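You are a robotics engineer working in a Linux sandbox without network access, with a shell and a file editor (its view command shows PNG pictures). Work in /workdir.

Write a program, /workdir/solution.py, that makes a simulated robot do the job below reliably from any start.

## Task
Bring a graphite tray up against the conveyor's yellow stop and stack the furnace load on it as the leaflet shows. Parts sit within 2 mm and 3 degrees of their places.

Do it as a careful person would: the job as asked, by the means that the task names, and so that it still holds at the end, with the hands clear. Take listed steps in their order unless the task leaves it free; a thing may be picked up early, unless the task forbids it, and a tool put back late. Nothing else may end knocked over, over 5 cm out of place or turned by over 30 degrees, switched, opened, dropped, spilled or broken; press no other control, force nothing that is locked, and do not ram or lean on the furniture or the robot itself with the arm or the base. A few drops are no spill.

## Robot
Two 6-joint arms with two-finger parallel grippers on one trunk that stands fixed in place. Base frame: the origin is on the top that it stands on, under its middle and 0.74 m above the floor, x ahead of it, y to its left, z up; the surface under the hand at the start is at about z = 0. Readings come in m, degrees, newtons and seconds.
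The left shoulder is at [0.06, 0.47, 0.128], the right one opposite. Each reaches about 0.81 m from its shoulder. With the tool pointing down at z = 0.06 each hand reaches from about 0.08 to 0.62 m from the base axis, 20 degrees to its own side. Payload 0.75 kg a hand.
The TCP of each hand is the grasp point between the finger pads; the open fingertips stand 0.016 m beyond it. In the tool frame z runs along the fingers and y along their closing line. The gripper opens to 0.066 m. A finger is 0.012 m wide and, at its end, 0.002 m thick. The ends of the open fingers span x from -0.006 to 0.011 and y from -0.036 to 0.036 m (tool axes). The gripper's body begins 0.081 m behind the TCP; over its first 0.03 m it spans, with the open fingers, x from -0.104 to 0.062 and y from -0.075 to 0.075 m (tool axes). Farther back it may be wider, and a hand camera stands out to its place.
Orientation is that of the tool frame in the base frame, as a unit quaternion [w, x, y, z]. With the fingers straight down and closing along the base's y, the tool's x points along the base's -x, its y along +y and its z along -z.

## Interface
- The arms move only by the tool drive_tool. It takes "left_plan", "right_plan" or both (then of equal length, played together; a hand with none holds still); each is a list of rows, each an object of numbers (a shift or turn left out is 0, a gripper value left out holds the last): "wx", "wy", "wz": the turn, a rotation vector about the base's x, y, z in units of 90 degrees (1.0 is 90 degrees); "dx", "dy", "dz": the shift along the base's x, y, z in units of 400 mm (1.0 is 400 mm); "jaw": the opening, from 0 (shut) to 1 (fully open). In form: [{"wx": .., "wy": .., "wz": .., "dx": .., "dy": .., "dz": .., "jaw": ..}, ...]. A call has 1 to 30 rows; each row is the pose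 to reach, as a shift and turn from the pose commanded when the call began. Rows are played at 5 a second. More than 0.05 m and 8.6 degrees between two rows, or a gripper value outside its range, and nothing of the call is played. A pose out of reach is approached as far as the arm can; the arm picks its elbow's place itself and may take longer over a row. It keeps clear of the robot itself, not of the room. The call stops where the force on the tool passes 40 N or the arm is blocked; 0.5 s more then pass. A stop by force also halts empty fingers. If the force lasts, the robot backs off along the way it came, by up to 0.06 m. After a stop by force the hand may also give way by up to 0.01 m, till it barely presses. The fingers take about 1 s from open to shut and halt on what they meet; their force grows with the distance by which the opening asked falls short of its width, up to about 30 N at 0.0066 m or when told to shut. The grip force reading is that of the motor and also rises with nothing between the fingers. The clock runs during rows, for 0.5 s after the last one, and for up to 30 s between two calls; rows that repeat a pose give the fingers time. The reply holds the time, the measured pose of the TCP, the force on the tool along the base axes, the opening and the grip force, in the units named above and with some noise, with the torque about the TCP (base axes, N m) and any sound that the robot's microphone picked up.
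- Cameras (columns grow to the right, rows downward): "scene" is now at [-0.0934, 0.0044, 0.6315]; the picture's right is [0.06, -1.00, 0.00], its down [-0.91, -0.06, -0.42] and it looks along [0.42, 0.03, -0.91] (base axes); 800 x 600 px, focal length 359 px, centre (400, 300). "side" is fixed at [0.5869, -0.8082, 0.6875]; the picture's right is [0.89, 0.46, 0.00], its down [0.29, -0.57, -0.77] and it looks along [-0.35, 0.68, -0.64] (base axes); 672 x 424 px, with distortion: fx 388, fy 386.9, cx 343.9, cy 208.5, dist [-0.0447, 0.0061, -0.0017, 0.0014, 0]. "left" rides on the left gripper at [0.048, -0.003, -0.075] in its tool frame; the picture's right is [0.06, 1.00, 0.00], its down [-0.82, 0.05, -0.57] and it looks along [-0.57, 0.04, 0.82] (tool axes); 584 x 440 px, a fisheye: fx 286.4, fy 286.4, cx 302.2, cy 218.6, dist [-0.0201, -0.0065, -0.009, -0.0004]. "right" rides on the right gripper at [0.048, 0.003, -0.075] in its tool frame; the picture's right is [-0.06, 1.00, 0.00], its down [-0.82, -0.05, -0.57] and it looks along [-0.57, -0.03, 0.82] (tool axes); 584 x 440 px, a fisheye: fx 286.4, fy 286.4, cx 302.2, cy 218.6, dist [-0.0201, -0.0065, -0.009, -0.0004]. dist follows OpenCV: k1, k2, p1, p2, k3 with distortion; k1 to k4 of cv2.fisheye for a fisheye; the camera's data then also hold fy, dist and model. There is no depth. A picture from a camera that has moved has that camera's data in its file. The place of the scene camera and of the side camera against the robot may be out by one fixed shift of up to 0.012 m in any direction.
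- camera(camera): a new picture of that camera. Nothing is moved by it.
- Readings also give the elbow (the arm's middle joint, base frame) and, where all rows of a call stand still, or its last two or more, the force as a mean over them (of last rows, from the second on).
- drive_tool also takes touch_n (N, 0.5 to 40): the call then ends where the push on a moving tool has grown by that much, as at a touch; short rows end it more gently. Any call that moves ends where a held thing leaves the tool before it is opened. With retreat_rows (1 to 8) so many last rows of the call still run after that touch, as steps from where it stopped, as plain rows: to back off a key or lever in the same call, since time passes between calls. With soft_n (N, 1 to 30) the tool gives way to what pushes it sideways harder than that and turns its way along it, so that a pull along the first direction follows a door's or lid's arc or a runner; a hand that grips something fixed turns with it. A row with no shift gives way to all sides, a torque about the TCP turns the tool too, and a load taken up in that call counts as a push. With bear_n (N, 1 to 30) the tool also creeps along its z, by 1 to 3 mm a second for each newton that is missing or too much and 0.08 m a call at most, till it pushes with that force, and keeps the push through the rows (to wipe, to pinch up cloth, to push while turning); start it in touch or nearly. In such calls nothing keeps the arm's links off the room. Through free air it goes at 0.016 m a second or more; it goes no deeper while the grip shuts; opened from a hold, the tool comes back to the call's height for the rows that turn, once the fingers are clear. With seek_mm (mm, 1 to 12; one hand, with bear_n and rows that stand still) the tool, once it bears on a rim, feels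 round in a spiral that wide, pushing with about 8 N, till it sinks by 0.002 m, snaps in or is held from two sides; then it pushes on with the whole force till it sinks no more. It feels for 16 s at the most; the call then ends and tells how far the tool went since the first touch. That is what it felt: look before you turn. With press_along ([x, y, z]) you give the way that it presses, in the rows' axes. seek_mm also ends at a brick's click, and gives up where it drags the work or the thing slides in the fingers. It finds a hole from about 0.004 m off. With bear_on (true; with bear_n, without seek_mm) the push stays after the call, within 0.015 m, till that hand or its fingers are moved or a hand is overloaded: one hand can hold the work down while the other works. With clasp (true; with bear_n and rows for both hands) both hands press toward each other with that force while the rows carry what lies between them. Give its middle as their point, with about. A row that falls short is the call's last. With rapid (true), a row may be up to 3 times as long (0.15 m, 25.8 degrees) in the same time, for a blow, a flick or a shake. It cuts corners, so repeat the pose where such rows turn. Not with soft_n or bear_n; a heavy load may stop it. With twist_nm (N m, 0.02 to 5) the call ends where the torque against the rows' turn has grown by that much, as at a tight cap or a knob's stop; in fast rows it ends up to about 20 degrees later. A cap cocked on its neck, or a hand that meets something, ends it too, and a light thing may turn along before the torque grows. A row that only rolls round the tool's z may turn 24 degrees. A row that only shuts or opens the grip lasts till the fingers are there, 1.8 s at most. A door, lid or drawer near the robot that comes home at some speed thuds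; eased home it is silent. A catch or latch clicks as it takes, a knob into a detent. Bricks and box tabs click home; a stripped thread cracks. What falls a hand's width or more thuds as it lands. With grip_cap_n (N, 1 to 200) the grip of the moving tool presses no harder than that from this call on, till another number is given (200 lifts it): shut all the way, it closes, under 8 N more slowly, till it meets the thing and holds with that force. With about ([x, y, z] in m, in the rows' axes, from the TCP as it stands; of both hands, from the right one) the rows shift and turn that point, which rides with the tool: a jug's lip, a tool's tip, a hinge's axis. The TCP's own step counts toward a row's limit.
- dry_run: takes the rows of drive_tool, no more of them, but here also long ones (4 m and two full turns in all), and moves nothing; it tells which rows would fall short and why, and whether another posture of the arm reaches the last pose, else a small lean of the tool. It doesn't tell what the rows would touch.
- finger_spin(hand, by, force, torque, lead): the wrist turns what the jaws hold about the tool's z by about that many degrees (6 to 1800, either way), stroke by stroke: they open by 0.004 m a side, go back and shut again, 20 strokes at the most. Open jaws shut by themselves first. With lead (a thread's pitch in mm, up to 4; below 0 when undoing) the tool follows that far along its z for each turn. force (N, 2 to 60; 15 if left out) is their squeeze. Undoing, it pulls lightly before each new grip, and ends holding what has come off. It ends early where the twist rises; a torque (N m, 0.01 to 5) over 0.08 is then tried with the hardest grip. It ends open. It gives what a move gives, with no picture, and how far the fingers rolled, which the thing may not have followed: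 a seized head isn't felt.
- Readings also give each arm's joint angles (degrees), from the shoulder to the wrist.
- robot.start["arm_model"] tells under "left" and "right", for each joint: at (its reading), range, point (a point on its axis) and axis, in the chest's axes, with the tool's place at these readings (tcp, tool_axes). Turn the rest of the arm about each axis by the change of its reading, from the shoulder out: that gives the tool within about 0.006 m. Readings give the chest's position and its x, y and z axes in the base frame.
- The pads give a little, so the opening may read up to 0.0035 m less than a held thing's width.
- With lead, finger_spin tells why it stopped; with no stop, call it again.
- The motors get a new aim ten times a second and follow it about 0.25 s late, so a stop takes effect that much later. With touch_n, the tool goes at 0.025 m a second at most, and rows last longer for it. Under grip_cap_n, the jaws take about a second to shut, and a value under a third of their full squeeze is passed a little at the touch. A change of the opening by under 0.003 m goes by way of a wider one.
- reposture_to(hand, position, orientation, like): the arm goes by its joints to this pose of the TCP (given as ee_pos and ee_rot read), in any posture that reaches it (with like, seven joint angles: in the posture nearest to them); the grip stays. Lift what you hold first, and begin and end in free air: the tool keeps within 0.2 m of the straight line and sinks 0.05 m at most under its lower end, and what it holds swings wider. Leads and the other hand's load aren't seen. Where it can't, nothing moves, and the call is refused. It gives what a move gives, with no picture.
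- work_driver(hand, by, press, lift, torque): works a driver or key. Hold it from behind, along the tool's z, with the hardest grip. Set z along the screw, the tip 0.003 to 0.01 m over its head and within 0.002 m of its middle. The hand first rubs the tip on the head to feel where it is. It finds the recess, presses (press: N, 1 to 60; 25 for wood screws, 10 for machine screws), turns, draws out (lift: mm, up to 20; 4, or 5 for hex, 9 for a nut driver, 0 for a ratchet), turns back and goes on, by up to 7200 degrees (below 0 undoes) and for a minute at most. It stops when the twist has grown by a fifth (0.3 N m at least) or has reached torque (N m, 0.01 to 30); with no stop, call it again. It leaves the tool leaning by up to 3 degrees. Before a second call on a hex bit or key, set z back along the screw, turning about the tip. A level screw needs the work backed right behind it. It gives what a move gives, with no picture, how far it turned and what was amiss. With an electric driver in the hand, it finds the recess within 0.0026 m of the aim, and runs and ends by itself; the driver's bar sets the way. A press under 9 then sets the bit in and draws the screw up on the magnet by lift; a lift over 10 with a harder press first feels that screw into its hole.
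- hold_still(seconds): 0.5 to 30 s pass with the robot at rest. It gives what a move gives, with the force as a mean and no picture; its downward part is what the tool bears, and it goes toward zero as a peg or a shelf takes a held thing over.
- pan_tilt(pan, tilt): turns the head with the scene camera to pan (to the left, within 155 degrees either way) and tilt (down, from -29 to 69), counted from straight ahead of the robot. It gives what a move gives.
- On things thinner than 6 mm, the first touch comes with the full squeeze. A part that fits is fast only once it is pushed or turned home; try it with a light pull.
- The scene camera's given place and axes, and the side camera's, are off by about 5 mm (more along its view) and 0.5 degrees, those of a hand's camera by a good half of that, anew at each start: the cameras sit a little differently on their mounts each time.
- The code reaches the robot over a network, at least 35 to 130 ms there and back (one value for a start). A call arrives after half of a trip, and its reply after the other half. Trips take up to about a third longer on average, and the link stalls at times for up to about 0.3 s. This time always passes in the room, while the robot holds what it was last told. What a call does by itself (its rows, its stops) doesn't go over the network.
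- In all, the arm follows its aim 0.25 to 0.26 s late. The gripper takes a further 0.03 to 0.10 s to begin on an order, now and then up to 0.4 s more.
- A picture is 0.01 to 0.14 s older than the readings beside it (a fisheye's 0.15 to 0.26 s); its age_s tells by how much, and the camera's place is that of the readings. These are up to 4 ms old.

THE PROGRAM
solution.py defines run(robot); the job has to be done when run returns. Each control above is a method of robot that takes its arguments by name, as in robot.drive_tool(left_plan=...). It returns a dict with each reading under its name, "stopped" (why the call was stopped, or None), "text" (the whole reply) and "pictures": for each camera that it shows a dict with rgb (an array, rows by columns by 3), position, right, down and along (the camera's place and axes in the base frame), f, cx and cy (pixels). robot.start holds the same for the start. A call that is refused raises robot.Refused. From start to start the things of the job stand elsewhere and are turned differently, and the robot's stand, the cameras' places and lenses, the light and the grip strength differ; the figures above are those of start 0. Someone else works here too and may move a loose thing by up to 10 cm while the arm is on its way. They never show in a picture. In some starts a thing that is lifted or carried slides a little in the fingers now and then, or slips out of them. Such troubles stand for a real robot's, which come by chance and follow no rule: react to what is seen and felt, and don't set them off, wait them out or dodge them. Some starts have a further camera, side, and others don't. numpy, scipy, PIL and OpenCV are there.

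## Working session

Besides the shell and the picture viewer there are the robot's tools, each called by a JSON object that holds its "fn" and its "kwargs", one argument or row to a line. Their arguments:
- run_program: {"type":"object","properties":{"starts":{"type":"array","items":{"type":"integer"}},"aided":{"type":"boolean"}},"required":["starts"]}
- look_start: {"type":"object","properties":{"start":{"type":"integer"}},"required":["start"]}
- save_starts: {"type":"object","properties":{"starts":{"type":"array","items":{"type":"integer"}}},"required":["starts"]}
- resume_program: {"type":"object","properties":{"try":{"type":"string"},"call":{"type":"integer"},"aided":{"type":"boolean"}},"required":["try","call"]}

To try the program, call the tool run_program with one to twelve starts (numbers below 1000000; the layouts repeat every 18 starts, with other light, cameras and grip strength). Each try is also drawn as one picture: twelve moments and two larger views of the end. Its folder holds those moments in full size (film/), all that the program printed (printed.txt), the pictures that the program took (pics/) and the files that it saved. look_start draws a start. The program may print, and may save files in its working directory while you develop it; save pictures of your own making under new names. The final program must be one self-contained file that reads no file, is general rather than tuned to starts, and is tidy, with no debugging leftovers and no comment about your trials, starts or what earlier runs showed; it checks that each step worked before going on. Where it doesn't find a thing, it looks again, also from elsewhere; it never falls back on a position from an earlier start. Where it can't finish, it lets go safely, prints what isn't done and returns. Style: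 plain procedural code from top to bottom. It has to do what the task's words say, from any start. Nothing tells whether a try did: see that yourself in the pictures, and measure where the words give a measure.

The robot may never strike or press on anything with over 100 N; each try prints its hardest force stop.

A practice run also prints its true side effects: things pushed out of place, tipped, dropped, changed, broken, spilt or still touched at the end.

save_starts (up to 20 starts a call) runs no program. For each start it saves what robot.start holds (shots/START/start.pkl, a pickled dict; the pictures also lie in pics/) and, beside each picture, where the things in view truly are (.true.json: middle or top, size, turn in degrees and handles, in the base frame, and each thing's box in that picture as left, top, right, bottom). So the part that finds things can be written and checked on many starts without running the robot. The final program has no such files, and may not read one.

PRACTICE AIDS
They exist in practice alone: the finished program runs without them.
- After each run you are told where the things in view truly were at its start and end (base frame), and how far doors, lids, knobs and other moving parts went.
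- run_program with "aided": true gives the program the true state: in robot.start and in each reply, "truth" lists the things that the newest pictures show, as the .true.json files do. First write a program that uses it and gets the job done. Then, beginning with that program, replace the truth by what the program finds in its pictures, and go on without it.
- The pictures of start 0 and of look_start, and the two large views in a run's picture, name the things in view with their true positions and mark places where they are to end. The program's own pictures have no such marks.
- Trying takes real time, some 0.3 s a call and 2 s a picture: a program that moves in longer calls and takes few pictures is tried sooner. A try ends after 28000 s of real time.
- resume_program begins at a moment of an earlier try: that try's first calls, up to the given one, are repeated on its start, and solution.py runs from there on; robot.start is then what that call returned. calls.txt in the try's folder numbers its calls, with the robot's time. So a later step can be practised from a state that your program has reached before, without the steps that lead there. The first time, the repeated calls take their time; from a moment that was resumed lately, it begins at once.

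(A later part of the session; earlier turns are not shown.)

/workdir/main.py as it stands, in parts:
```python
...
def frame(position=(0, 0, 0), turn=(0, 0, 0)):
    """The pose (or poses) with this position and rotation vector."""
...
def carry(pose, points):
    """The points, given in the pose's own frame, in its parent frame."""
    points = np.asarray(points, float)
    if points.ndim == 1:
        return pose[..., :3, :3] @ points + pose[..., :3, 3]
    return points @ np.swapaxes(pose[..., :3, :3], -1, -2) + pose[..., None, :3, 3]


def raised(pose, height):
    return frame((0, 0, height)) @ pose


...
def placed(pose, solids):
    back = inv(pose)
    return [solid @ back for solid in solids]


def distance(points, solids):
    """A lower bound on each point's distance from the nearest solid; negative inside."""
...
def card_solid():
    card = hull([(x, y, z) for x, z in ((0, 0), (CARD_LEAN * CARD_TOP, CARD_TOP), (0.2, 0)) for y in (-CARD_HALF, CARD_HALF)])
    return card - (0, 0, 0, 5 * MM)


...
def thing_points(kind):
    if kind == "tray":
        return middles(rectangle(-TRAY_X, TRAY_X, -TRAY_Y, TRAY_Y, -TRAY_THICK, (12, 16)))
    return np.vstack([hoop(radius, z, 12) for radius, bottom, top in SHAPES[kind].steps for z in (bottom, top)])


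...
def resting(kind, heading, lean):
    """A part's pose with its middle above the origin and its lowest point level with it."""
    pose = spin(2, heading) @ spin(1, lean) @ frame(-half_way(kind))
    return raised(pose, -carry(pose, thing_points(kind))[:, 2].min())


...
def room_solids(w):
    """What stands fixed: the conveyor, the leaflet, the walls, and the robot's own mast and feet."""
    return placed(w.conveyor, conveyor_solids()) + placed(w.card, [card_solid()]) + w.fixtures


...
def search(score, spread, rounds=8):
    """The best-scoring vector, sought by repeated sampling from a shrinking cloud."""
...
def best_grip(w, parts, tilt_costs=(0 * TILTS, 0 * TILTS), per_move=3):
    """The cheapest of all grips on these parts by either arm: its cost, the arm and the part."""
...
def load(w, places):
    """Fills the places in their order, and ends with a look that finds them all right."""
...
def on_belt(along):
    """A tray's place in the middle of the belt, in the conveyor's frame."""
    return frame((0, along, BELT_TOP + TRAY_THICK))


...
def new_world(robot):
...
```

{"fn": "run_program", "kwargs": {
  "starts": [1008,1009,1006,77,60,65,72,73],
  "aided": true
}}

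```text
start 1008: the program ran to its end; ended at 1137 s after 588 calls; force stops 0; side effects: none; picture: runs/025_start1008/film.png
truly, at the start (base frame, m): pocketed graphite tray middle [0.3, 0.115, 0.06], turned -89.0 degrees; pocketed graphite tray middle [0.3, 0.398, 0.06], turned -91.0 degrees; thick iron ring middle [0.259, -0.205, 0.007], turned -65.0 degrees; flanged iron bush middle [0.482, -0.214, 0.011], turned -36.0 degrees; thick iron ring middle [0.132, -0.152, 0.007], turned 174.0 degrees; flanged iron bush middle [0.133, -0.36, 0.011], turned 28.0 degrees; thick iron ring middle [0.241, -0.386, 0.007], turned -3.0 degrees; flanged iron bush middle [0.524, -0.361, 0.011], turned 65.0 degrees; thick iron ring middle [0.382, -0.226, 0.007], turned 37.0 degrees; flanged iron bush middle [0.475, -0.48, 0.011], turned -104.0 degrees; thick iron ring middle [0.411, -0.164, 0.007], turned 154.0 degrees; flanged iron bush middle [0.156, -0.229, 0.011], turned -54.0 degrees; thick iron ring middle [0.374, -0.313, 0.007], turned 77.0 degrees; flanged iron bush middle [0.434, -0.37, 0.011], turned -7.0 degrees; ceramic post middle [0.318, -0.312, 0.02], turned -16.0 degrees; ceramic post middle [0.318, -0.37, 0.02], turned -54.0 degrees
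truly, at the end (base frame, m): pocketed graphite tray middle [0.299, 0.03, 0.06], turned -90.0 degrees; pocketed graphite tray middle [0.299, 0.03, 0.098], turned -90.0 degrees; thick iron ring middle [0.347, 0.029, 0.057], turned -68.0 degrees; flanged iron bush middle [0.251, 0.03, 0.099], turned -5.0 degrees; thick iron ring middle [0.347, 0.088, 0.057], turned -155.0 degrees; flanged iron bush middle [0.25, -0.029, 0.099], turned 33.0 degrees; thick iron ring middle [0.252, -0.029, 0.057], turned 34.0 degrees; flanged iron bush middle [0.251, 0.088, 0.099], turned 124.0 degrees; thick iron ring middle [0.251, 0.029, 0.057], turned 45.0 degrees; flanged iron bush middle [0.346, 0.029, 0.099], turned -48.0 degrees; thick iron ring middle [0.347, -0.029, 0.057], turned 133.0 degrees; flanged iron bush middle [0.347, -0.027, 0.099], turned -70.0 degrees; thick iron ring middle [0.252, 0.088, 0.057], turned 121.0 degrees; flanged iron bush middle [0.347, 0.089, 0.099], turned 38.0 degrees; ceramic post middle [0.364, 0.134, 0.07], turned 66.0 degrees; ceramic post middle [0.365, -0.075, 0.07], turned -9.0 degrees
[588 1137s] travel right [ 339.9 -470.   220. ] q [ -4. -95.  97.   8.  88.   1.] miss [-0.11 -0.75  0.12  0.12 -0.07 -0.02]
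The load is stacked against the stop.

start 1009: the program ran to its end; ended at 1139 s after 565 calls; force stops 0; side effects: none; picture: runs/025_start1009/film.png
truly, at the start (base frame, m): pocketed graphite tray middle [0.301, 0.131, 0.06], turned -90.0 degrees; pocketed graphite tray middle [0.3, 0.398, 0.06], turned -91.0 degrees; thick iron ring middle [0.112, -0.181, 0.007], turned -156.0 degrees; flanged iron bush middle [0.407, -0.139, 0.011], turned -103.0 degrees; thick iron ring middle [0.227, -0.298, 0.007], turned 14.0 degrees; flanged iron bush middle [0.553, -0.199, 0.011], turned -36.0 degrees; thick iron ring middle [0.165, -0.34, 0.007], turned 158.0 degrees; flanged iron bush middle [0.141, -0.079, 0.011], turned 14.0 degrees; thick iron ring middle [0.339, -0.176, 0.007], turned -91.0 degrees; flanged iron bush middle [0.43, -0.28, 0.011], turned 25.0 degrees; thick iron ring middle [0.251, -0.241, 0.007], turned -174.0 degrees; flanged iron bush middle [0.42, -0.014, 0.011], turned -117.0 degrees; thick iron ring middle [0.322, -0.251, 0.007], turned -130.0 degrees; flanged iron bush middle [0.174, -0.401, 0.011], turned -168.0 degrees; ceramic post middle [0.378, -0.302, 0.02], turned 89.0 degrees; ceramic post middle [0.323, -0.436, 0.02], turned 31.0 degrees
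truly, at the end (base frame, m): pocketed graphite tray middle [0.299, 0.03, 0.06], turned -90.0 degrees; pocketed graphite tray middle [0.299, 0.029, 0.098], turned -90.0 degrees; thick iron ring middle [0.252, 0.086, 0.057], turned -159.0 degrees; flanged iron bush middle [0.348, -0.028, 0.099], turned -156.0 degrees; thick iron ring middle [0.347, -0.028, 0.057], turned 37.0 degrees; flanged iron bush middle [0.25, 0.087, 0.099], turned -6.0 degrees; thick iron ring middle [0.252, -0.029, 0.057], turned 151.0 degrees; flanged iron bush middle [0.346, 0.089, 0.099], turned 46.0 degrees; thick iron ring middle [0.347, 0.088, 0.057], turned -75.0 degrees; flanged iron bush middle [0.251, 0.03, 0.099], turned 70.0 degrees; thick iron ring middle [0.348, 0.03, 0.057], turned -173.0 degrees; flanged iron bush middle [0.347, 0.029, 0.099], turned -66.0 degrees; thick iron ring middle [0.251, 0.029, 0.057], turned -100.0 degrees; flanged iron bush middle [0.252, -0.029, 0.099], turned 147.0 degrees; ceramic post middle [0.233, -0.074, 0.07], turned 143.0 degrees; ceramic post middle [0.365, -0.074, 0.07], turned 99.0 degrees
[565 1139s] travel right [ 339.8 -470.   220. ] q [ -3. -93.  96.   4.  89.  -7.] miss [-0.05 -0.29 -0.34  0.1   0.49  0.22]
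The load is stacked against the stop.

start 1006: the program ran to its end; ended at 1525 s after 722 calls; force stops 0; side effects: none; picture: runs/025_start1006/film.png
truly, at the start (base frame, m): pocketed graphite tray middle [0.3, 0.065, 0.06], turned -89.0 degrees; pocketed graphite tray middle [0.3, 0.348, 0.06], turned -91.0 degrees; thick iron ring middle [0.257, -0.312, 0.007], turned 30.0 degrees; flanged iron bush middle [0.109, -0.122, 0.011], turned -87.0 degrees; thick iron ring middle [0.13, -0.3, 0.007], turned -17.0 degrees; flanged iron bush middle [0.421, -0.401, 0.011], turned -13.0 degrees; thick iron ring middle [0.208, -0.405, 0.007], turned -103.0 degrees; flanged iron bush middle [0.287, -0.454, 0.011], turned 63.0 degrees; thick iron ring middle [0.161, -0.202, 0.007], turned -84.0 degrees; flanged iron bush middle [0.226, -0.25, 0.011], turned 9.0 degrees; thick iron ring middle [0.359, -0.315, 0.007], turned -13.0 degrees; flanged iron bush middle [0.329, -0.234, 0.011], turned -156.0 degrees; thick iron ring middle [0.291, -0.394, 0.007], turned -162.0 degrees; flanged iron bush middle [0.436, -0.077, 0.011], turned 167.0 degrees; ceramic post middle [0.47, -0.182, 0.02], turned 72.0 degrees; ceramic post middle [0.405, -0.252, 0.02], turned -176.0 degrees
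truly, at the end (base frame, m): pocketed graphite tray middle [0.299, -0.021, 0.06], turned -90.0 degrees; pocketed graphite tray middle [0.298, -0.02, 0.098], turned -90.0 degrees; thick iron ring middle [0.251, -0.021, 0.057], turned 52.0 degrees; flanged iron bush middle [0.346, 0.038, 0.099], turned -72.0 degrees; flanged iron bush middle [0.25, -0.021, 0.099], turned 38.0 degrees; thick iron ring middle [0.252, -0.078, 0.057], turned -66.0 degrees; flanged iron bush middle [0.25, -0.078, 0.099], turned 130.0 degrees; flanged iron bush middle [0.347, -0.078, 0.099], turned 9.0 degrees; thick iron ring middle [0.25, 0.036, 0.057], turned 30.0 degrees; flanged iron bush middle [0.251, 0.039, 0.099], turned -127.0 degrees; thick iron ring middle [0.347, -0.021, 0.057], turned -117.0 degrees; flanged iron bush middle [0.347, -0.02, 0.099], turned -122.0 degrees; ceramic post middle [0.233, -0.124, 0.07], turned 93.0 degrees; ceramic post middle [0.365, 0.083, 0.07], turned -147.0 degrees; ceramic post middle [0.233, 0.083, 0.07], turned 30.0 degrees; ceramic post middle [0.365, -0.125, 0.07], turned -61.0 degrees
[722 1525s] travel right [ 339.9 -470.   220. ] q [ -2. -94.  97.   1.  89.   1.] miss [ 0.05 -0.34 -0.25 -0.08 -0.2   0.01]
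The load is stacked against the stop.

start 77: the program ran to its end; ended at 1143 s after 566 calls; force stops 0; side effects: none; picture: runs/025_start77/film.png
truly, at the start (base frame, m): pocketed graphite tray middle [0.3, 0.065, 0.06], turned -89.0 degrees; pocketed graphite tray middle [0.3, 0.348, 0.06], turned -91.0 degrees; thick iron ring middle [0.135, -0.171, 0.007], turned -69.0 degrees; flanged iron bush middle [0.414, -0.27, 0.011], turned 44.0 degrees; thick iron ring middle [0.168, -0.284, 0.007], turned -144.0 degrees; flanged iron bush middle [0.551, -0.517, 0.011], turned 25.0 degrees; thick iron ring middle [0.133, -0.347, 0.007], turned -61.0 degrees; flanged iron bush middle [0.438, -0.382, 0.011], turned 80.0 degrees; thick iron ring middle [0.259, -0.202, 0.007], turned -161.0 degrees; flanged iron bush middle [0.433, 0.05, 0.011], turned 90.0 degrees; thick iron ring middle [0.302, -0.267, 0.007], turned 154.0 degrees; flanged iron bush middle [0.1, -0.049, 0.011], turned 160.0 degrees; thick iron ring middle [0.298, -0.388, 0.007], turned 29.0 degrees; flanged iron bush middle [0.202, -0.355, 0.011], turned 108.0 degrees; ceramic post middle [0.233, -0.536, 0.02], turned -36.0 degrees; ceramic post middle [0.308, -0.471, 0.02], turned -60.0 degrees
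truly, at the end (base frame, m): pocketed graphite tray middle [0.3, -0.021, 0.06], turned -90.0 degrees; pocketed graphite tray middle [0.299, -0.02, 0.098], turned -90.0 degrees; thick iron ring middle [0.347, 0.038, 0.057], turned -75.0 degrees; flanged iron bush middle [0.347, -0.019, 0.099], turned 67.0 degrees; thick iron ring middle [0.253, -0.021, 0.057], turned -136.0 degrees; flanged iron bush middle [0.346, -0.078, 0.099], turned 92.0 degrees; thick iron ring middle [0.252, -0.079, 0.057], turned -60.0 degrees; flanged iron bush middle [0.251, -0.021, 0.099], turned 133.0 degrees; thick iron ring middle [0.347, -0.079, 0.057], turned 161.0 degrees; flanged iron bush middle [0.346, 0.038, 0.099], turned 26.0 degrees; thick iron ring middle [0.347, -0.021, 0.057], turned 161.0 degrees; flanged iron bush middle [0.251, 0.039, 0.099], turned 122.0 degrees; thick iron ring middle [0.253, 0.037, 0.057], turned 82.0 degrees; flanged iron bush middle [0.251, -0.079, 0.099], turned 137.0 degrees; ceramic post middle [0.234, -0.125, 0.07], turned 62.0 degrees; ceramic post middle [0.366, -0.125, 0.07], turned 0.0 degrees
[566 1143s] travel right [ 340.1 -470.1  220. ] q [ -2. -94.  96.   3.  87.  -3.] miss [-0.21 -0.3  -0.11  0.05  0.37  0.2 ]
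The load is stacked against the stop.

start 60: the program ran to its end; ended at 1053 s after 510 calls; force stops 0; side effects: none; picture: runs/025_start60/film.png
truly, at the start (base frame, m): pocketed graphite tray middle [0.3, 0.165, 0.06], turned -89.0 degrees; pocketed graphite tray middle [0.3, 0.448, 0.06], turned -91.0 degrees; thick iron ring middle [0.164, -0.14, 0.007], turned 0.0 degrees; flanged iron bush middle [0.113, -0.024, 0.011], turned -4.0 degrees; thick iron ring middle [0.257, -0.268, 0.007], turned 164.0 degrees; flanged iron bush middle [0.361, -0.222, 0.011], turned 177.0 degrees; thick iron ring middle [0.115, -0.191, 0.007], turned -107.0 degrees; flanged iron bush middle [0.33, -0.275, 0.011], turned 175.0 degrees; thick iron ring middle [0.161, -0.063, 0.007], turned 177.0 degrees; flanged iron bush middle [0.045, -0.112, 0.011], turned -19.0 degrees; thick iron ring middle [0.329, -0.087, 0.007], turned -149.0 degrees; flanged iron bush middle [0.388, -0.128, 0.011], turned 84.0 degrees; thick iron ring middle [0.359, -0.398, 0.007], turned 113.0 degrees; flanged iron bush middle [0.495, -0.123, 0.011], turned 45.0 degrees; ceramic post middle [0.069, -0.204, 0.02], turned 75.0 degrees; ceramic post middle [0.046, -0.298, 0.02], turned -39.0 degrees
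truly, at the end (base frame, m): pocketed graphite tray middle [0.3, 0.079, 0.06], turned -90.0 degrees; pocketed graphite tray middle [0.301, 0.079, 0.098], turned -90.0 degrees; thick iron ring middle [0.253, 0.138, 0.057], turned 31.0 degrees; flanged iron bush middle [0.348, 0.138, 0.099], turned -26.0 degrees; thick iron ring middle [0.252, 0.079, 0.057], turned -173.0 degrees; flanged iron bush middle [0.349, 0.022, 0.099], turned -162.0 degrees; thick iron ring middle [0.348, 0.022, 0.057], turned -106.0 degrees; flanged iron bush middle [0.252, 0.078, 0.099], turned -149.0 degrees; thick iron ring middle [0.348, 0.137, 0.057], turned -100.0 degrees; flanged iron bush middle [0.252, 0.138, 0.099], turned -10.0 degrees; thick iron ring middle [0.349, 0.081, 0.057], turned -165.0 degrees; flanged iron bush middle [0.349, 0.08, 0.099], turned 95.0 degrees; thick iron ring middle [0.252, 0.02, 0.057], turned 156.0 degrees; flanged iron bush middle [0.251, 0.02, 0.099], turned 67.0 degrees; ceramic post middle [0.366, 0.184, 0.07], turned 120.0 degrees; ceramic post middle [0.234, -0.025, 0.07], turned -31.0 degrees
[510 1053s] travel right [ 339.9 -470.   220. ] q [  1. -94.  96.  -1.  89.  -4.] miss [ 0.04 -0.65 -0.29 -0.09  0.03  0.09]
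The load is stacked against the stop.

start 65: the program ran to its end; ended at 1242 s after 594 calls; force stops 0; side effects: none; picture: runs/025_start65/film.png
truly, at the start (base frame, m): pocketed graphite tray middle [0.3, 0.115, 0.06], turned -89.0 degrees; pocketed graphite tray middle [0.3, 0.398, 0.06], turned -91.0 degrees; thick iron ring middle [0.064, -0.066, 0.007], turned -73.0 degrees; flanged iron bush middle [0.116, 0.093, 0.011], turned -33.0 degrees; thick iron ring middle [0.177, -0.242, 0.007], turned 112.0 degrees; flanged iron bush middle [0.441, -0.377, 0.011], turned 94.0 degrees; flanged iron bush middle [0.249, -0.316, 0.011], turned -99.0 degrees; thick iron ring middle [0.139, -0.067, 0.007], turned 33.0 degrees; flanged iron bush middle [0.426, -0.037, 0.011], turned 111.0 degrees; thick iron ring middle [0.396, -0.26, 0.007], turned -155.0 degrees; flanged iron bush middle [0.322, -0.324, 0.011], turned -79.0 degrees; thick iron ring middle [0.187, -0.379, 0.007], turned -2.0 degrees; flanged iron bush middle [0.6, -0.331, 0.011], turned -100.0 degrees; ceramic post middle [0.303, -0.479, 0.02], turned -36.0 degrees; ceramic post middle [0.39, -0.381, 0.02], turned -16.0 degrees; ceramic post middle [0.53, -0.306, 0.02], turned -18.0 degrees
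truly, at the end (base frame, m): pocketed graphite tray middle [0.3, 0.03, 0.06], turned -90.0 degrees; pocketed graphite tray middle [0.299, 0.029, 0.098], turned -90.0 degrees; thick iron ring middle [0.348, -0.029, 0.057], turned -112.0 degrees; flanged iron bush middle [0.346, 0.088, 0.099], turned -12.0 degrees; flanged iron bush middle [0.251, 0.029, 0.099], turned 145.0 degrees; flanged iron bush middle [0.348, -0.029, 0.099], turned -83.0 degrees; thick iron ring middle [0.347, 0.089, 0.057], turned 56.0 degrees; flanged iron bush middle [0.42, -0.026, 0.012], turned -120.0 degrees; thick iron ring middle [0.252, 0.086, 0.057], turned -128.0 degrees; flanged iron bush middle [0.347, 0.029, 0.099], turned -48.0 degrees; thick iron ring middle [0.251, 0.029, 0.057], turned -61.0 degrees; flanged iron bush middle [0.251, 0.087, 0.099], turned -45.0 degrees; ceramic post middle [0.366, -0.075, 0.07], turned 32.0 degrees; ceramic post middle [0.234, 0.133, 0.07], turned 45.0 degrees; ceramic post middle [0.235, -0.075, 0.07], turned 43.0 degrees; ceramic post middle [0.365, 0.134, 0.07], turned -33.0 degrees
[594 1242s] travel right [ 340.  -469.9  220. ] q [ -2. -95.  97.   3.  89.  -1.] miss [-0.13 -0.36  0.15  0.21  0.07 -0.21]
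Not done: loading the bushes; leaving the stack against the stop.

start 72: the program ran to its end; ended at 1127 s after 548 calls; force stops 0; side effects: none; picture: runs/025_start72/film.png
truly, at the start (base frame, m): pocketed graphite tray middle [0.3, 0.115, 0.06], turned -89.0 degrees; pocketed graphite tray middle [0.3, 0.398, 0.06], turned -91.0 degrees; thick iron ring middle [0.259, -0.205, 0.007], turned -65.0 degrees; flanged iron bush middle [0.482, -0.214, 0.011], turned -36.0 degrees; thick iron ring middle [0.132, -0.152, 0.007], turned 174.0 degrees; flanged iron bush middle [0.133, -0.36, 0.011], turned 28.0 degrees; thick iron ring middle [0.241, -0.386, 0.007], turned -3.0 degrees; flanged iron bush middle [0.524, -0.361, 0.011], turned 65.0 degrees; thick iron ring middle [0.382, -0.226, 0.007], turned 37.0 degrees; flanged iron bush middle [0.475, -0.48, 0.011], turned -104.0 degrees; thick iron ring middle [0.411, -0.164, 0.007], turned 154.0 degrees; flanged iron bush middle [0.156, -0.229, 0.011], turned -54.0 degrees; thick iron ring middle [0.374, -0.313, 0.007], turned 77.0 degrees; flanged iron bush middle [0.434, -0.37, 0.011], turned -7.0 degrees; ceramic post middle [0.318, -0.312, 0.02], turned -16.0 degrees; ceramic post middle [0.318, -0.37, 0.02], turned -54.0 degrees
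truly, at the end (base frame, m): pocketed graphite tray middle [0.3, 0.029, 0.06], turned -90.0 degrees; pocketed graphite tray middle [0.3, 0.028, 0.098], turned -90.0 degrees; thick iron ring middle [0.347, 0.029, 0.057], turned -66.0 degrees; flanged iron bush middle [0.252, 0.027, 0.099], turned 40.0 degrees; thick iron ring middle [0.347, 0.088, 0.057], turned -156.0 degrees; flanged iron bush middle [0.251, -0.03, 0.099], turned 108.0 degrees; thick iron ring middle [0.251, -0.029, 0.057], turned 33.0 degrees; flanged iron bush middle [0.251, 0.086, 0.099], turned 123.0 degrees; thick iron ring middle [0.252, 0.029, 0.057], turned 55.0 degrees; flanged iron bush middle [0.347, 0.027, 0.099], turned -50.0 degrees; thick iron ring middle [0.347, -0.03, 0.057], turned 138.0 degrees; flanged iron bush middle [0.348, -0.029, 0.099], turned -70.0 degrees; thick iron ring middle [0.252, 0.088, 0.057], turned 121.0 degrees; flanged iron bush middle [0.348, 0.087, 0.099], turned 38.0 degrees; ceramic post middle [0.365, 0.133, 0.07], turned 66.0 degrees; ceramic post middle [0.365, -0.076, 0.07], turned -2.0 degrees
[548 1126s] travel right [ 340.2 -470.   220. ] q [ -4. -94.  96.   8.  88.   1.] miss [-0.05 -0.45  0.07 -0.12  0.23 -0.07]
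The load is stacked against the stop.

start 73: the program ran to its end; ended at 1112 s after 554 calls; force stops 0; side effects: none; picture: runs/025_start73/film.png
truly, at the start (base frame, m): pocketed graphite tray middle [0.301, 0.131, 0.06], turned -90.0 degrees; pocketed graphite tray middle [0.3, 0.398, 0.06], turned -91.0 degrees; thick iron ring middle [0.111, -0.181, 0.007], turned -156.0 degrees; flanged iron bush middle [0.407, -0.139, 0.011], turned -103.0 degrees; thick iron ring middle [0.227, -0.298, 0.007], turned 14.0 degrees; flanged iron bush middle [0.553, -0.199, 0.011], turned -36.0 degrees; thick iron ring middle [0.164, -0.341, 0.007], turned 158.0 degrees; flanged iron bush middle [0.141, -0.079, 0.011], turned 13.0 degrees; thick iron ring middle [0.339, -0.176, 0.007], turned -91.0 degrees; flanged iron bush middle [0.43, -0.28, 0.011], turned 25.0 degrees; thick iron ring middle [0.251, -0.242, 0.007], turned -174.0 degrees; flanged iron bush middle [0.42, -0.014, 0.011], turned -117.0 degrees; thick iron ring middle [0.322, -0.251, 0.007], turned -130.0 degrees; flanged iron bush middle [0.174, -0.401, 0.011], turned -168.0 degrees; ceramic post middle [0.378, -0.302, 0.02], turned 89.0 degrees; ceramic post middle [0.323, -0.437, 0.02], turned 31.0 degrees
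truly, at the end (base frame, m): pocketed graphite tray middle [0.299, 0.029, 0.06], turned -90.0 degrees; pocketed graphite tray middle [0.299, 0.029, 0.098], turned -90.0 degrees; thick iron ring middle [0.347, 0.029, 0.057], turned -177.0 degrees; flanged iron bush middle [0.347, -0.028, 0.099], turned -172.0 degrees; thick iron ring middle [0.347, -0.029, 0.057], turned 22.0 degrees; flanged iron bush middle [0.252, 0.088, 0.099], turned 0.0 degrees; flanged iron bush middle [0.347, 0.088, 0.099], turned 54.0 degrees; thick iron ring middle [0.347, 0.088, 0.057], turned -75.0 degrees; flanged iron bush middle [0.251, 0.029, 0.099], turned 78.0 degrees; thick iron ring middle [0.251, 0.086, 0.057], turned -151.0 degrees; flanged iron bush middle [0.347, 0.029, 0.099], turned -58.0 degrees; thick iron ring middle [0.252, 0.029, 0.057], turned -100.0 degrees; flanged iron bush middle [0.251, -0.029, 0.099], turned 155.0 degrees; ceramic post middle [0.233, -0.075, 0.07], turned 136.0 degrees; ceramic post middle [0.364, -0.075, 0.07], turned 92.0 degrees; ceramic post middle [0.365, 0.134, 0.07], turned 19.0 degrees
[554 1112s] travel right [ 340. -470.  220.] q [ -3. -95.  97.   4.  89.  -7.] miss [-0.03 -0.72  0.29  0.21 -0.1   0.15]
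The load is stacked against the stop.
```

```bash
cd /workdir; for s in 1008 1009 1006 77 60 65 72 73; do echo "== $s"; grep "Setback\|ASIDE\|Giving" runs/025_start$s/log.txt | cut -c1-150; done; grep -n "PICK\|Setback\|ASIDE\|MAKE_ROOM\|STACK_TRAY\|ODD\|RECOVERED" runs/025_start65/log.txt | cut -c1-190 | tail -50
```

```text
== 1008
Setback: the right arm was stopped (stopped in row 11 (right hand): the held thing left the tool; the commanded pose is now the measured one).
[205 402s] ASIDE
Setback: the right arm was stopped (stopped in row 12 (right hand): the held thing left the tool; the commanded pose is now the measured one).
[307 588s] ASIDE
Setback: the right arm was stopped (stopped in row 12 (right hand): the held thing left the tool; the commanded pose is now the measured one).
== 1009
[55 140s] ASIDE
Setback: the right arm was stopped (stopped in row 11 (right hand): the held thing left the tool; the commanded pose is now the measured one).
[290 585s] ASIDE
== 1006
[131 384s] ASIDE
Setback: the bush has been moved.
Setback: the bush has been moved.
== 77
[59 143s] ASIDE
== 60
Setback: the ring is no longer where it was.
[257 526s] ASIDE
== 65
Setback: the right arm was stopped (stopped in row 12 (right hand): the held thing left the tool; the commanded pose is now the measured one).
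[302 621s] ASIDE
Setback: no bush can be gripped.
Setback: no bush can be gripped.
Setback: no bush can be gripped.
Setback: no bush can be gripped.
Setback: no bush can be gripped.
Setback: no bush can be gripped.
Setback: no bush can be gripped.
Setback: no bush can be gripped.
Setback: no bush can be gripped.
Giving up: no bush can be gripped.
== 72
[238 492s] ASIDE
== 73
[66 170s] ASIDE
Setback: the ring has been moved.
Setback: the ring is no longer where it was.
[279 568s] ASIDE
265:[254 527s] PICK right ring(77,-329,6 lean 0 to -164) ([68, -329, 7], 0, -116.0)
268:[256 532s] parts 16 bbbbbbppppr ODD bush(424,-24,14 lean 108 to -101) None
307:[284 582s] PICK right post(525,-467,20 lean 0 to -70) None
310:[286 589s] parts 16 bbbbbbpppp ODD bush(424,-24,14 lean 108 to -101) None
324:[302 621s] ASIDE
325:[302 621s] PICK left post(130,0,20 lean 0 to 0) None
329:[305 634s] parts 16 bbbbbbpppp ODD bush(424,-24,14 lean 108 to -101) None
347:[325 671s] PICK right post(399,-381,19 lean 0 to 121) ([390, -381, 20], 0, -16.0)
351:[328 679s] parts 16 bbbbbbppp ODD bush(424,-24,14 lean 108 to -101) ([420, -26, 12], 107, -120.0)
369:[347 716s] PICK right post(312,-479,21 lean 0 to -94) ([303, -479, 20], 0, -36.0)
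372:[349 723s] parts 16 bbbbbbpp ODD bush(424,-24,14 lean 108 to -101) ([420, -26, 12], 107, -120.0)
390:[367 755s] PICK right post(537,-304,20 lean 0 to 137) None
393:[369 760s] parts 16 bbbbbbp ODD bush(424,-24,14 lean 108 to -101) ([420, -26, 12], 107, -120.0)
440:[399 812s] MAKE_ROOM
445:[402 820s] STACK_TRAY
470:[429 873s] PICK left bush(120,94,10 lean 0 to 57) ([116, 93, 11], 0, -33.0)
474:[432 884s] parts 16 bbbbbb ODD bush(424,-24,14 lean 108 to -101) ([420, -26, 12], 107, -120.0)
492:[452 922s] PICK right bush(608,-329,10 lean 0 to 179) ([600, -331, 11], 0, -100.0)
496:[455 933s] parts 16 bbbbb ODD bush(424,-24,14 lean 108 to -101) ([420, -26, 12], 107, -120.0)
514:[475 974s] PICK right bush(329,-324,11 lean 0 to -178) ([322, -324, 11], 0, -79.0)
517:[477 980s] parts 16 bbbb ODD bush(424,-24,14 lean 108 to -101) ([420, -26, 12], 107, -120.0)
535:[496 1014s] PICK right bush(447,-376,10 lean 0 to 132) ([441, -377, 11], 0, 94.0)
538:[498 1020s] parts 16 bbb ODD bush(424,-24,14 lean 108 to -101) ([420, -26, 12], 107, -120.0)
563:[523 1066s] PICK right bush(258,-315,10 lean 0 to -175) ([249, -316, 11], 0, -99.0)
566:[525 1072s] parts 16 bb ODD bush(424,-24,14 lean 108 to -101) ([420, -26, 12], 107, -120.0)
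584:Setback: no bush can be gripped.
593:[549 1116s] parts 16 b ODD bush(424,-23,13 lean 109 to -99) ([420, -26, 12], 107, -120.0)
594:[549 1116s] RECOVERED 16
595:Setback: no bush can be gripped.
604:[555 1130s] parts 16 b ODD bush(424,-23,13 lean 110 to -100) ([420, -26, 12], 107, -120.0)
605:[555 1130s] RECOVERED 16
606:Setback: no bush can be gripped.
616:[562 1150s] parts 16 b ODD bush(424,-23,14 lean 103 to -101) ([420, -26, 12], 107, -120.0)
617:[562 1150s] RECOVERED 16
618:Setback: no bush can be gripped.
621:[564 1155s] parts 16 b ODD bush(423,-23,14 lean 103 to -100) ([420, -26, 12], 107, -120.0)
622:[564 1155s] RECOVERED 16
623:Setback: no bush can be gripped.
633:[571 1174s] parts 16 b ODD bush(426,-23,12 lean 115 to -103) ([420, -26, 12], 107, -120.0)
634:[571 1174s] RECOVERED 16
635:Setback: no bush can be gripped.
652:[583 1210s] parts 16 b ODD bush(426,-23,12 lean 118 to -103) ([420, -26, 12], 107, -120.0)
653:[583 1210s] RECOVERED 16
654:Setback: no bush can be gripped.
664:[590 1229s] parts 16 b ODD bush(425,-23,13 lean 102 to -100) ([420, -26, 12], 107, -120.0)
665:[590 1229s] RECOVERED 16
666:Setback: no bush can be gripped.
669:[592 1233s] parts 16 b ODD bush(424,-24,14 lean 106 to -98) ([420, -26, 12], 107, -120.0)
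670:[592 1233s] RECOVERED 16
671:Setback: no bush can be gripped.
```

```bash
cd /workdir; grep -n "PICK\|Setback\|ASIDE\|MAKE_ROOM\|SURVEY\|ODD\|RECOVERED\|card\|CLOSED\|conveyor" runs/025_start65/log.txt | cut -c1-190 | head -42; cat dbg.py; ls runs/025_start65/film
```

```text
3:[5 6s] conveyor [307.02 -97.71   0.  ] [0.   0.   0.05]
27:[26 62s] card True [496.99 207.8    0.  ] [0.   0.   6.75]
46:[38 93s] SURVEY 16 bbbbbbpppprrrrrr
47:[38 93s] MAKE_ROOM
48:[38 93s] PICK right bush(432,-37,10 lean 0 to 58) ([426, -37, 11], 0, 111.0)
57:[47 114s] CLOSED bush 18.1 grip [ 3.52  0.   27.1 ] [-0.01  0.   -1.  ]
60:Setback: the right arm was stopped (stopped in row 12 (right hand): the held thing left the tool; the commanded pose is now the measured one).
81:[65 155s] parts 16 bbbbbbpppprrrrrr ODD bush(424,-24,14 lean 108 to -101) ([420, -26, 12], 107, -120.0)
82:[65 155s] RECOVERED 16
83:[65 155s] MAKE_ROOM
92:[76 182s] CLOSED tray 13.5 grip [ 3.16  0.   23.11] [-0.17 -0.   -0.99]
127:[109 235s] PICK left ring(145,-67,5 lean 0 to 128) ([139, -67, 7], 0, 33.0)
131:[112 246s] parts 16 bbbbbbpppprrrrrr ODD bush(424,-24,14 lean 108 to -101) ([420, -26, 12], 107, -120.0)
137:[119 259s] CLOSED ring 28.1 grip [ 2.53  0.   21.71] [-0.09  0.   -1.  ]
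149:[131 280s] PICK right ring(403,-260,4 lean 0 to 3) ([396, -260, 7], 0, -155.0)
153:[134 289s] parts 16 bbbbbbpppprrrrr ODD bush(424,-24,14 lean 108 to -101) None
159:[140 299s] CLOSED ring 27.8 grip [ 6.59  0.   24.21] [-0.27  0.   -0.96]
171:[153 325s] PICK right ring(184,-243,5 lean 0 to 154) ([177, -242, 7], 0, 112.0)
174:[155 332s] parts 16 bbbbbbpppprrrr ODD bush(424,-24,14 lean 108 to -101) None
180:[161 341s] CLOSED ring 28.6 grip [ 2.66  0.   21.93] [-0.16  0.   -0.99]
192:[172 359s] PICK right ring(197,-379,6 lean 0 to -4) ([187, -379, 7], 0, -2.0)
195:[174 365s] parts 16 bbbbbbpppprrr ODD bush(424,-24,14 lean 108 to -101) None
201:[181 378s] CLOSED ring 28.9 grip [-2.35  0.   20.57] [ 0.36 -0.   -0.93]
241:[230 479s] PICK right ring(68,-68,6 lean 0 to -132) ([64, -66, 7], 0, -73.0)
244:[233 489s] parts 16 bbbbbbpppprr ODD bush(424,-24,14 lean 108 to -101) None
247:[235 492s] parts 16 bbbbbbpppprr ODD bush(424,-24,14 lean 108 to -101) None
253:[240 501s] CLOSED ring 28.4 grip [ 6.97  0.   21.36] [-0.5  -0.   -0.87]
265:[254 527s] PICK right ring(77,-329,6 lean 0 to -164) ([68, -329, 7], 0, -116.0)
268:[256 532s] parts 16 bbbbbbppppr ODD bush(424,-24,14 lean 108 to -101) None
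274:[262 542s] CLOSED ring 28.5 grip [-2.68  0.   20.91] [ 0.36  0.   -0.93]
307:[284 582s] PICK right post(525,-467,20 lean 0 to -70) None
310:[286 589s] parts 16 bbbbbbpppp ODD bush(424,-24,14 lean 108 to -101) None
316:[292 599s] CLOSED post 18.7 grip [ 2.    0.   34.58] [ 0.  0. -1.]
324:[302 621s] ASIDE
325:[302 621s] PICK left post(130,0,20 lean 0 to 0) None
329:[305 634s] parts 16 bbbbbbpppp ODD bush(424,-24,14 lean 108 to -101) None
335:[312 647s] CLOSED post 18.6 grip [ 2.29  0.   34.47] [-0. -0. -1.]
347:[325 671s] PICK right post(399,-381,19 lean 0 to 121) ([390, -381, 20], 0, -16.0)
351:[328 679s] parts 16 bbbbbbppp ODD bush(424,-24,14 lean 108 to -101) ([420, -26, 12], 107, -120.0)
357:[334 690s] CLOSED post 18.4 grip [13.22  0.   33.35] [-0.42  0.   -0.91]
369:[347 716s] PICK right post(312,-479,21 lean 0 to -94) ([303, -479, 20], 0, -36.0)
372:[349 723s] parts 16 bbbbbbpp ODD bush(424,-24,14 lean 108 to -101) ([420, -26, 12], 107, -120.0)
"""Development wrapper: records replies so that a run can be replayed offline."""
import pickle, time, sys, os, traceback, numpy as np, cv2
class Tap:
    def __init__(s, robot):
        s._r=robot; s.start=robot.start; s.Refused=robot.Refused; s.n=0; s.t=0; s.f=open('calls.pkl','wb'); s._put('start',{},robot.start); s.truth=robot.start.get('truth')
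    def _put(s,name,kw,r):
        r=dict(r)
        if r.get('pictures'): r['pictures']={k:{**p,'rgb':cv2.imencode('.png',np.asarray(p['rgb']))[1]} for k,p in r['pictures'].items()}
        pickle.dump((name,kw,r),s.f); s.f.flush()
    def __getattr__(s,name):
        def call(**kw):
            r=getattr(s._r,name)(**kw); s.n+=1; s.t=r.get('t',s.t); s.truth=r.get('truth',s.truth); s._put(name,kw,r); return r
        return call
def calls(folder):
    f=open(folder+'/calls.pkl','rb')
    while True:
        try: name,kw,r=pickle.load(f)
        except Exception: return
        if r.get('pictures'): r['pictures']={k:{**p,'rgb':cv2.imdecode(p['rgb'],1)} for k,p in r['pictures'].items()}
        yield name,kw,r
class End(BaseException): pass
class Replay:
    class Refused(Exception): pass
    def __init__(s,folder):
        s.it=calls(folder); s.start=next(s.it)[2]; s.n=0; s.t=0; s.truth=s.start.get('truth')
    def __getattr__(s,name):
        def call(**kw):
            try: n,k,r=next(s.it)
            except StopIteration: raise End('end')
            if n!=name: raise End(f'diverged at {s.n}: {name} vs {n}')
            s.n+=1; s.t=r.get('t',s.t); s.truth=r.get('truth',s.truth); return r
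        return call
00_0s.png
01_37s.png
02_89s.png
03_144s.png
04_208s.png
05_289s.png
06_410s.png
07_575s.png
08_791s.png
09_929s.png
10_1089s.png
11_1242s.png
```

View /workdir/runs/025_start65/film.png

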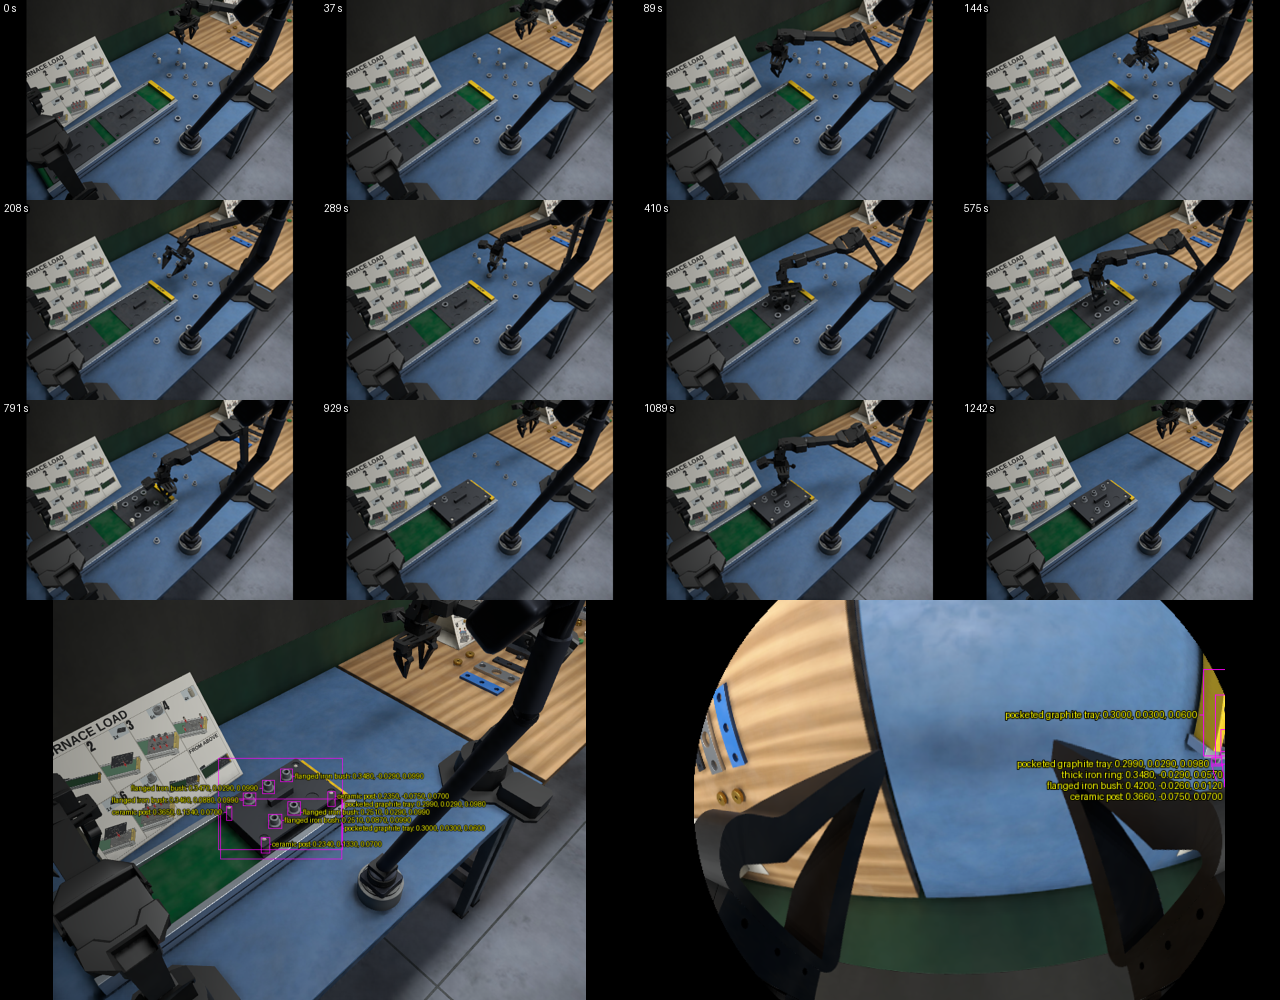

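```bash
cd /workdir; python3 - <<'E'
import glob,re
n=0;tot=0
for f in sorted(glob.glob('runs/0*/log.txt')):
    L=open(f).read().split('\n')
    if len(L)<300: continue
    tot+=1; had=False
    for i,l in enumerate(L):
        if l.startswith('Setback') and ('left the tool' in l or 'slipped' in l):
            had=True
            prev=[x for x in L[max(0,i-40):i] if 'PICK' in x][-1:] 
            last=[x for x in L[max(0,i-6):i] if 'photo' not in x][-1]
            j=next((k for k in range(i,len(L)) if 'RECOVERED' in L[k]),i)
            odd=[x for x in L[i:j] if 'parts' in x][-1:]
            print(f[5:-8],re.search(r'row \d+',l) and re.search(r'row \d+',l).group(0),'|',last.split('] ')[1][:22],'|',prev and prev[0].split('PICK ')[1][:26],'|',odd and odd[0].split('ODD')[1:2])
    n+=had
print(n,tot)
E
```

```text
013_start40 row 12 | CLOSED ring 28.6 grip  | left ring(141,-1,7 lean 0  | []
013_start40 row 8 | inhand True [ 2.01 -0. | left ring(141,-3,7 lean 0  | []Traceback (most recent call last):
  File "<stdin>", line 14, in <module>
IndexError: list index out of range
```

```bash
cd /workdir; cat > tmp/slips.py <<'E'
import glob,re,sys
n=0;tot=0
for f in sorted(glob.glob('runs/0*/log.txt')):
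    if f[5:8]<sys.argv[1]: continue
    L=open(f).read().split('\n')
    if len(L)<300: continue
    tot+=1; had=False
    for i,l in enumerate(L):
        if l.startswith('Setback') and ('left the tool' in l or 'slipped' in l):
            had=True
            prev=[x for x in L[max(0,i-40):i] if 'PICK' in x][-1:] 
            last=[x for x in L[max(0,i-12):i] if 'photo' not in x and '] ' in x][-1]
            j=next((k for k in range(i,len(L)) if 'RECOVERED' in L[k]),i)
            odd=[x for x in L[i:j] if 'parts' in x][-1:]
            print(f[5:-8],re.search(r'row \d+',l) and re.search(r'row \d+',l).group(0),'|',last.split('] ')[1][:22],'|',prev and prev[0].split('PICK ')[1][:26],'|',odd and odd[0].split('ODD')[1:2])
    n+=had
print(n,tot)
E
python3 tmp/slips.py 000; grep -h " card " runs/01[3-8]*/log.txt | sed 's/.*card//' | sort | awk '{print}' | head -50 | tr '\n' ';'
```

```text
013_start40 row 12 | CLOSED ring 28.6 grip  | left ring(141,-1,7 lean 0  | []
013_start40 row 8 | inhand True [ 2.01 -0. | left ring(141,-3,7 lean 0  | []
015_start40 row 1 | inhand False [ 1.82  0 | left ring(141,-48,7 lean 0 | []
016_start40 row 14 | guided [-2.01  0.   -2 | [] | []
017_start38 row 9 | inhand True [ 4.83 -0. | right ring(473,-341,5 lean | [' ring(252,87,54 lean 7 to 30) ([252, 92, 59], 7, 134.0)']
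017_start38 row 1 | inhand True [-4.31 -0. | right bush(553,-124,11 lea | [' bush(550,-145,13 lean 101 to 9) ([546, -147, 12], 105, -97.0)']
018_start50 row 12 | CLOSED ring 28.2 grip  | right ring(265,-252,8 lean | []
020_start1004 row 19 | inhand True [ 7.71  0. | right bush(563,-322,7 lean | [' bush(505,-325,13 lean 105 to 62) ([506, -321, 12], 105, -43.0)']
020_start1009 row 10 | inhand True [ 6.16 -0. | right bush(553,-192,9 lean | []
025_start1008 row 11 | inhand True [ 2.65 -0. | right ring(388,-228,6 lean | [' ring(258,28,57 lean 2 to 165) ([251, 29, 57], 0, 60.0)']
025_start1008 row 12 | CLOSED ring 28.2 grip  | right ring(418,-166,7 lean | []
025_start1008 row 12 | CLOSED bush 18.2 grip  | right bush(141,-362,11 lea | []
025_start1009 row 11 | inhand True [ 1.95  0. | right ring(227,-298,6 lean | []
025_start65 row 12 | inhand True [ 4.14  0. | right bush(432,-37,10 lean | [' bush(424,-24,14 lean 108 to -101) ([420, -26, 12], 107, -120.0)']
10 47
 True [449.64 136.98   0.  ] [0.   0.   2.21]; True [450.93 208.67   0.  ] [ 0.    0.   -2.07]; True [451.95 162.58   0.  ] [0.   0.   5.51]; True [452.55 127.4    0.  ] [0.   0.   2.62]; True [452.9  128.29   0.  ] [0.   0.   2.68]; True [452.92 211.66   0.  ] [ 0.    0.   -2.06]; True [453.06 211.92   0.  ] [ 0.    0.   -2.05]; True [453.46 206.96   0.  ] [ 0.    0.   -0.63]; True [458.33 129.44   0.  ] [0.   0.   3.95]; True [458.53 173.94   0.  ] [0. 0. 7.]; True [459.74 148.24   0.  ] [ 0.    0.   -4.61]; True [479.54 186.07   0.  ] [0.   0.   5.35]; True [480.02 188.77   0.  ] [0.   0.   5.03]; True [484.38  89.1    0.  ] [ 0.    0.   10.03]; True [486.03 198.71   0.  ] [0.   0.   9.24]; True [487.76 202.51   0.  ] [0.   0.   9.53]; True [488.12 206.66   0.  ] [0.   0.   9.12]; True [490.09 205.06   0.  ] [0.   0.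   9.44]; True [490.74 122.61   0.  ] [ 0.    0.   -0.51]; True [491.87  95.57   0.  ] [ 0.    0.   10.69]; True [492.18  91.2    0.  ] [0.   0.   8.76]; True [493.12 222.37   0.  ] [0.   0.   2.33]; True [493.51  -6.61   0.  ] [0.   0.   1.62]; True [495.02  -5.22   0.  ] [0.   0.   2.31]; True [495.28 202.48   0.  ] [0.   0.   6.49]; True [495.81  -4.76   0.  ] [0.   0.   2.15]; True [496.27  -3.55   0.  ] [0.   0.   2.39]; True [497.96  95.7    0.  ] [0.   0.   9.33]; True [498.5   92.02   0.  ] [0.   0.   8.78]; True [500.01  93.62   0.  ] [0.   0.   8.92]; True [501.13 244.75   0.  ] [ 0.    0.   -6.15]; True [501.54 102.28   0.  ] [0.   0.   1.03]; True [513.74  93.45   0.  ] [0.   0.   2.18]; True [552.73 199.04   0.  ] [ 0.    0.   -7.63];
```

```bash
cd /workdir; cat > tmp/mc.py <<'E'
import os; os.environ['OMP_NUM_THREADS']='1'; os.environ['OPENBLAS_NUM_THREADS']='1'
import pickle, numpy as np, sys, time, importlib, collections
sys.path.insert(0,'/workdir')
M=importlib.import_module(sys.argv[1])
globals().update({k:v for k,v in vars(M).items() if not k.startswith('__')})
start=pickle.load(open('/workdir/shots/0/start.pkl','rb'))
class R: pass
r=R(); r.start=start
w=M.new_world(r)
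for a in w.arms: a.parked=False
rng=np.random.default_rng(int(sys.argv[3]) if len(sys.argv)>3 else 0)
cards=[(450,137,2),(451,209,-2),(452,162,5.5),(458,129,4),(460,148,-4.6),(480,186,5),(484,89,10),(488,203,9.5),(494,-6,2),(501,245,-6),(497,208,6.7)]
res=[]; t0=time.time()
cases=[('bush',106)]*4+[('bush',180),('bush',0),('ring',90),('ring',0),('post',90),('post',90),('post',0)]
while len(res)<int(sys.argv[2]):
    dy=rng.choice([-0.05,0,0,0,0.05]); w.conveyor=frame((0.3,0.0295-TRAY_Y+dy,0))
    c=cards[rng.integers(len(cards))]; w.card=frame((c[0]*MM,c[1]*MM,0),(0,0,c[2]*DEG))
    kind,lean=cases[rng.integers(len(cases))]
    w.trays=[Record(kind='tray',index=0,pose=w.conveyor@on_belt(TRAY_Y),held=False)]
    stacked=kind=='bush' and rng.random()<0.6
    if stacked: w.trays.append(Record(kind='tray',index=1,pose=raised(w.trays[0].pose,STOREY),held=False))
    p=np.r_[rng.uniform(0.04,0.6),rng.uniform(-0.52,0.1),0]; h=rng.uniform(0,2*np.pi)
    if rng.random()<0.5:
        side=rng.integers(3); g=rng.uniform(0.008,0.04)
        p=carry(w.conveyor,[(RAIL_OUT+g,rng.uniform(-0.05,0.12),0),(-RAIL_OUT-g,rng.uniform(-0.05,0.2),0),(rng.uniform(-0.1,0.1),STOP_BACK-g,0)][side])
    w.parts=[]
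    pose=frame(p)@resting(kind,h,lean*DEG)
    pts=carry(pose,thing_points(kind))
    gap=distance(pts[pts[:,2]<1]+(0,0,1e-4),room_solids(w)).min()
    if gap<0 or distance(pts,w.fixtures).min()<0.012 or distance(pts,placed(w.card,[card_solid()])).min()<0.005: continue
    if min(norm(p[:2]-a.shoulder[:2]) for a in w.arms)>0.6: continue
    part=Record(kind=kind,pose=pose,held=False,place=None,moves=0,failures=0,tried=[],span=0.2)
    w.parts=[part]
    cost,arm,_=best_grip(w,[part])
    res.append((kind,lean,p,h,dy,c,stacked,gap,cost))
print('time per',(time.time()-t0)/len(res))
for key in sorted(set(cases)):
    s=[x for x in res if x[:2]==key]
    print(key,len(s),'no grip',sum(np.isinf(x[-1]) for x in s),'near',sum(x[7]<0.03 for x in s),'no grip near',sum(np.isinf(x[-1]) and x[7]<0.03 for x in s))
for x in res:
    if np.isinf(x[-1]) and '-v' in sys.argv: print(x[0],x[1],(x[2][:2]*1e3).round(),'h',round(np.degrees(x[3])),'dy',x[4],x[5],x[6],'gap %.0f'%(x[7]*1e3))
E
python3 tmp/mc.py main 500 0 -v | cut -c1-120
```

```text
time per 0.2818889765739441
('bush', 0) 46 no grip 0 near 30 no grip near 0
('bush', 106) 197 no grip 12 near 111 no grip near 12
('bush', 180) 40 no grip 0 near 20 no grip near 0
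('post', 0) 45 no grip 0 near 28 no grip near 0
('post', 90) 84 no grip 2 near 54 no grip near 2
('ring', 0) 43 no grip 0 near 29 no grip near 0
('ring', 90) 45 no grip 2 near 33 no grip near 2
bush 106 [427.   5.] h 134 dy 0.0 (488, 203, 9.5) True gap 6
bush 106 [436. -39.] h 47 dy 0.05 (458, 129, 4) False gap 12
bush 106 [435. -89.] h 158 dy 0.0 (458, 129, 4) True gap 15
bush 106 [423. -56.] h 131 dy -0.05 (451, 209, -2) False gap 3
bush 106 [427.   9.] h 62 dy 0.0 (480, 186, 5) False gap 3
ring 90 [432. -17.] h 80 dy 0.0 (450, 137, 2) False gap 7
bush 106 [438. -40.] h 139 dy 0.0 (458, 129, 4) True gap 11
bush 106 [432.  13.] h 238 dy 0.0 (488, 203, 9.5) False gap 12
post 90 [ 371. -131.] h 158 dy 0.0 (450, 137, 2) False gap 0
bush 106 [429. -39.] h 104 dy 0.0 (497, 208, 6.7) True gap 11
bush 106 [446.  17.] h 294 dy 0.0 (494, -6, 2) False gap 22
ring 90 [423. -47.] h 22 dy 0.0 (458, 129, 4) False gap 6
bush 106 [178. -13.] h 305 dy 0.0 (497, 208, 6.7) True gap 2
bush 106 [428.  23.] h 117 dy 0.0 (480, 186, 5) False gap 8
post 90 [428. -34.] h 71 dy 0.0 (452, 162, 5.5) False gap 6
bush 106 [376. -85.] h 202 dy 0.05 (450, 137, 2) False gap 0/workdir/main.py:1449: RuntimeWarning: invalid value encountered in arccos
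  grips = [(across, np.arccos(-across[:, :3, 2] @ axis) / (5 * DEG) - 9 + np.abs(roll) / (3 * DEG), 2 * shape.steps[0, 0])]
```

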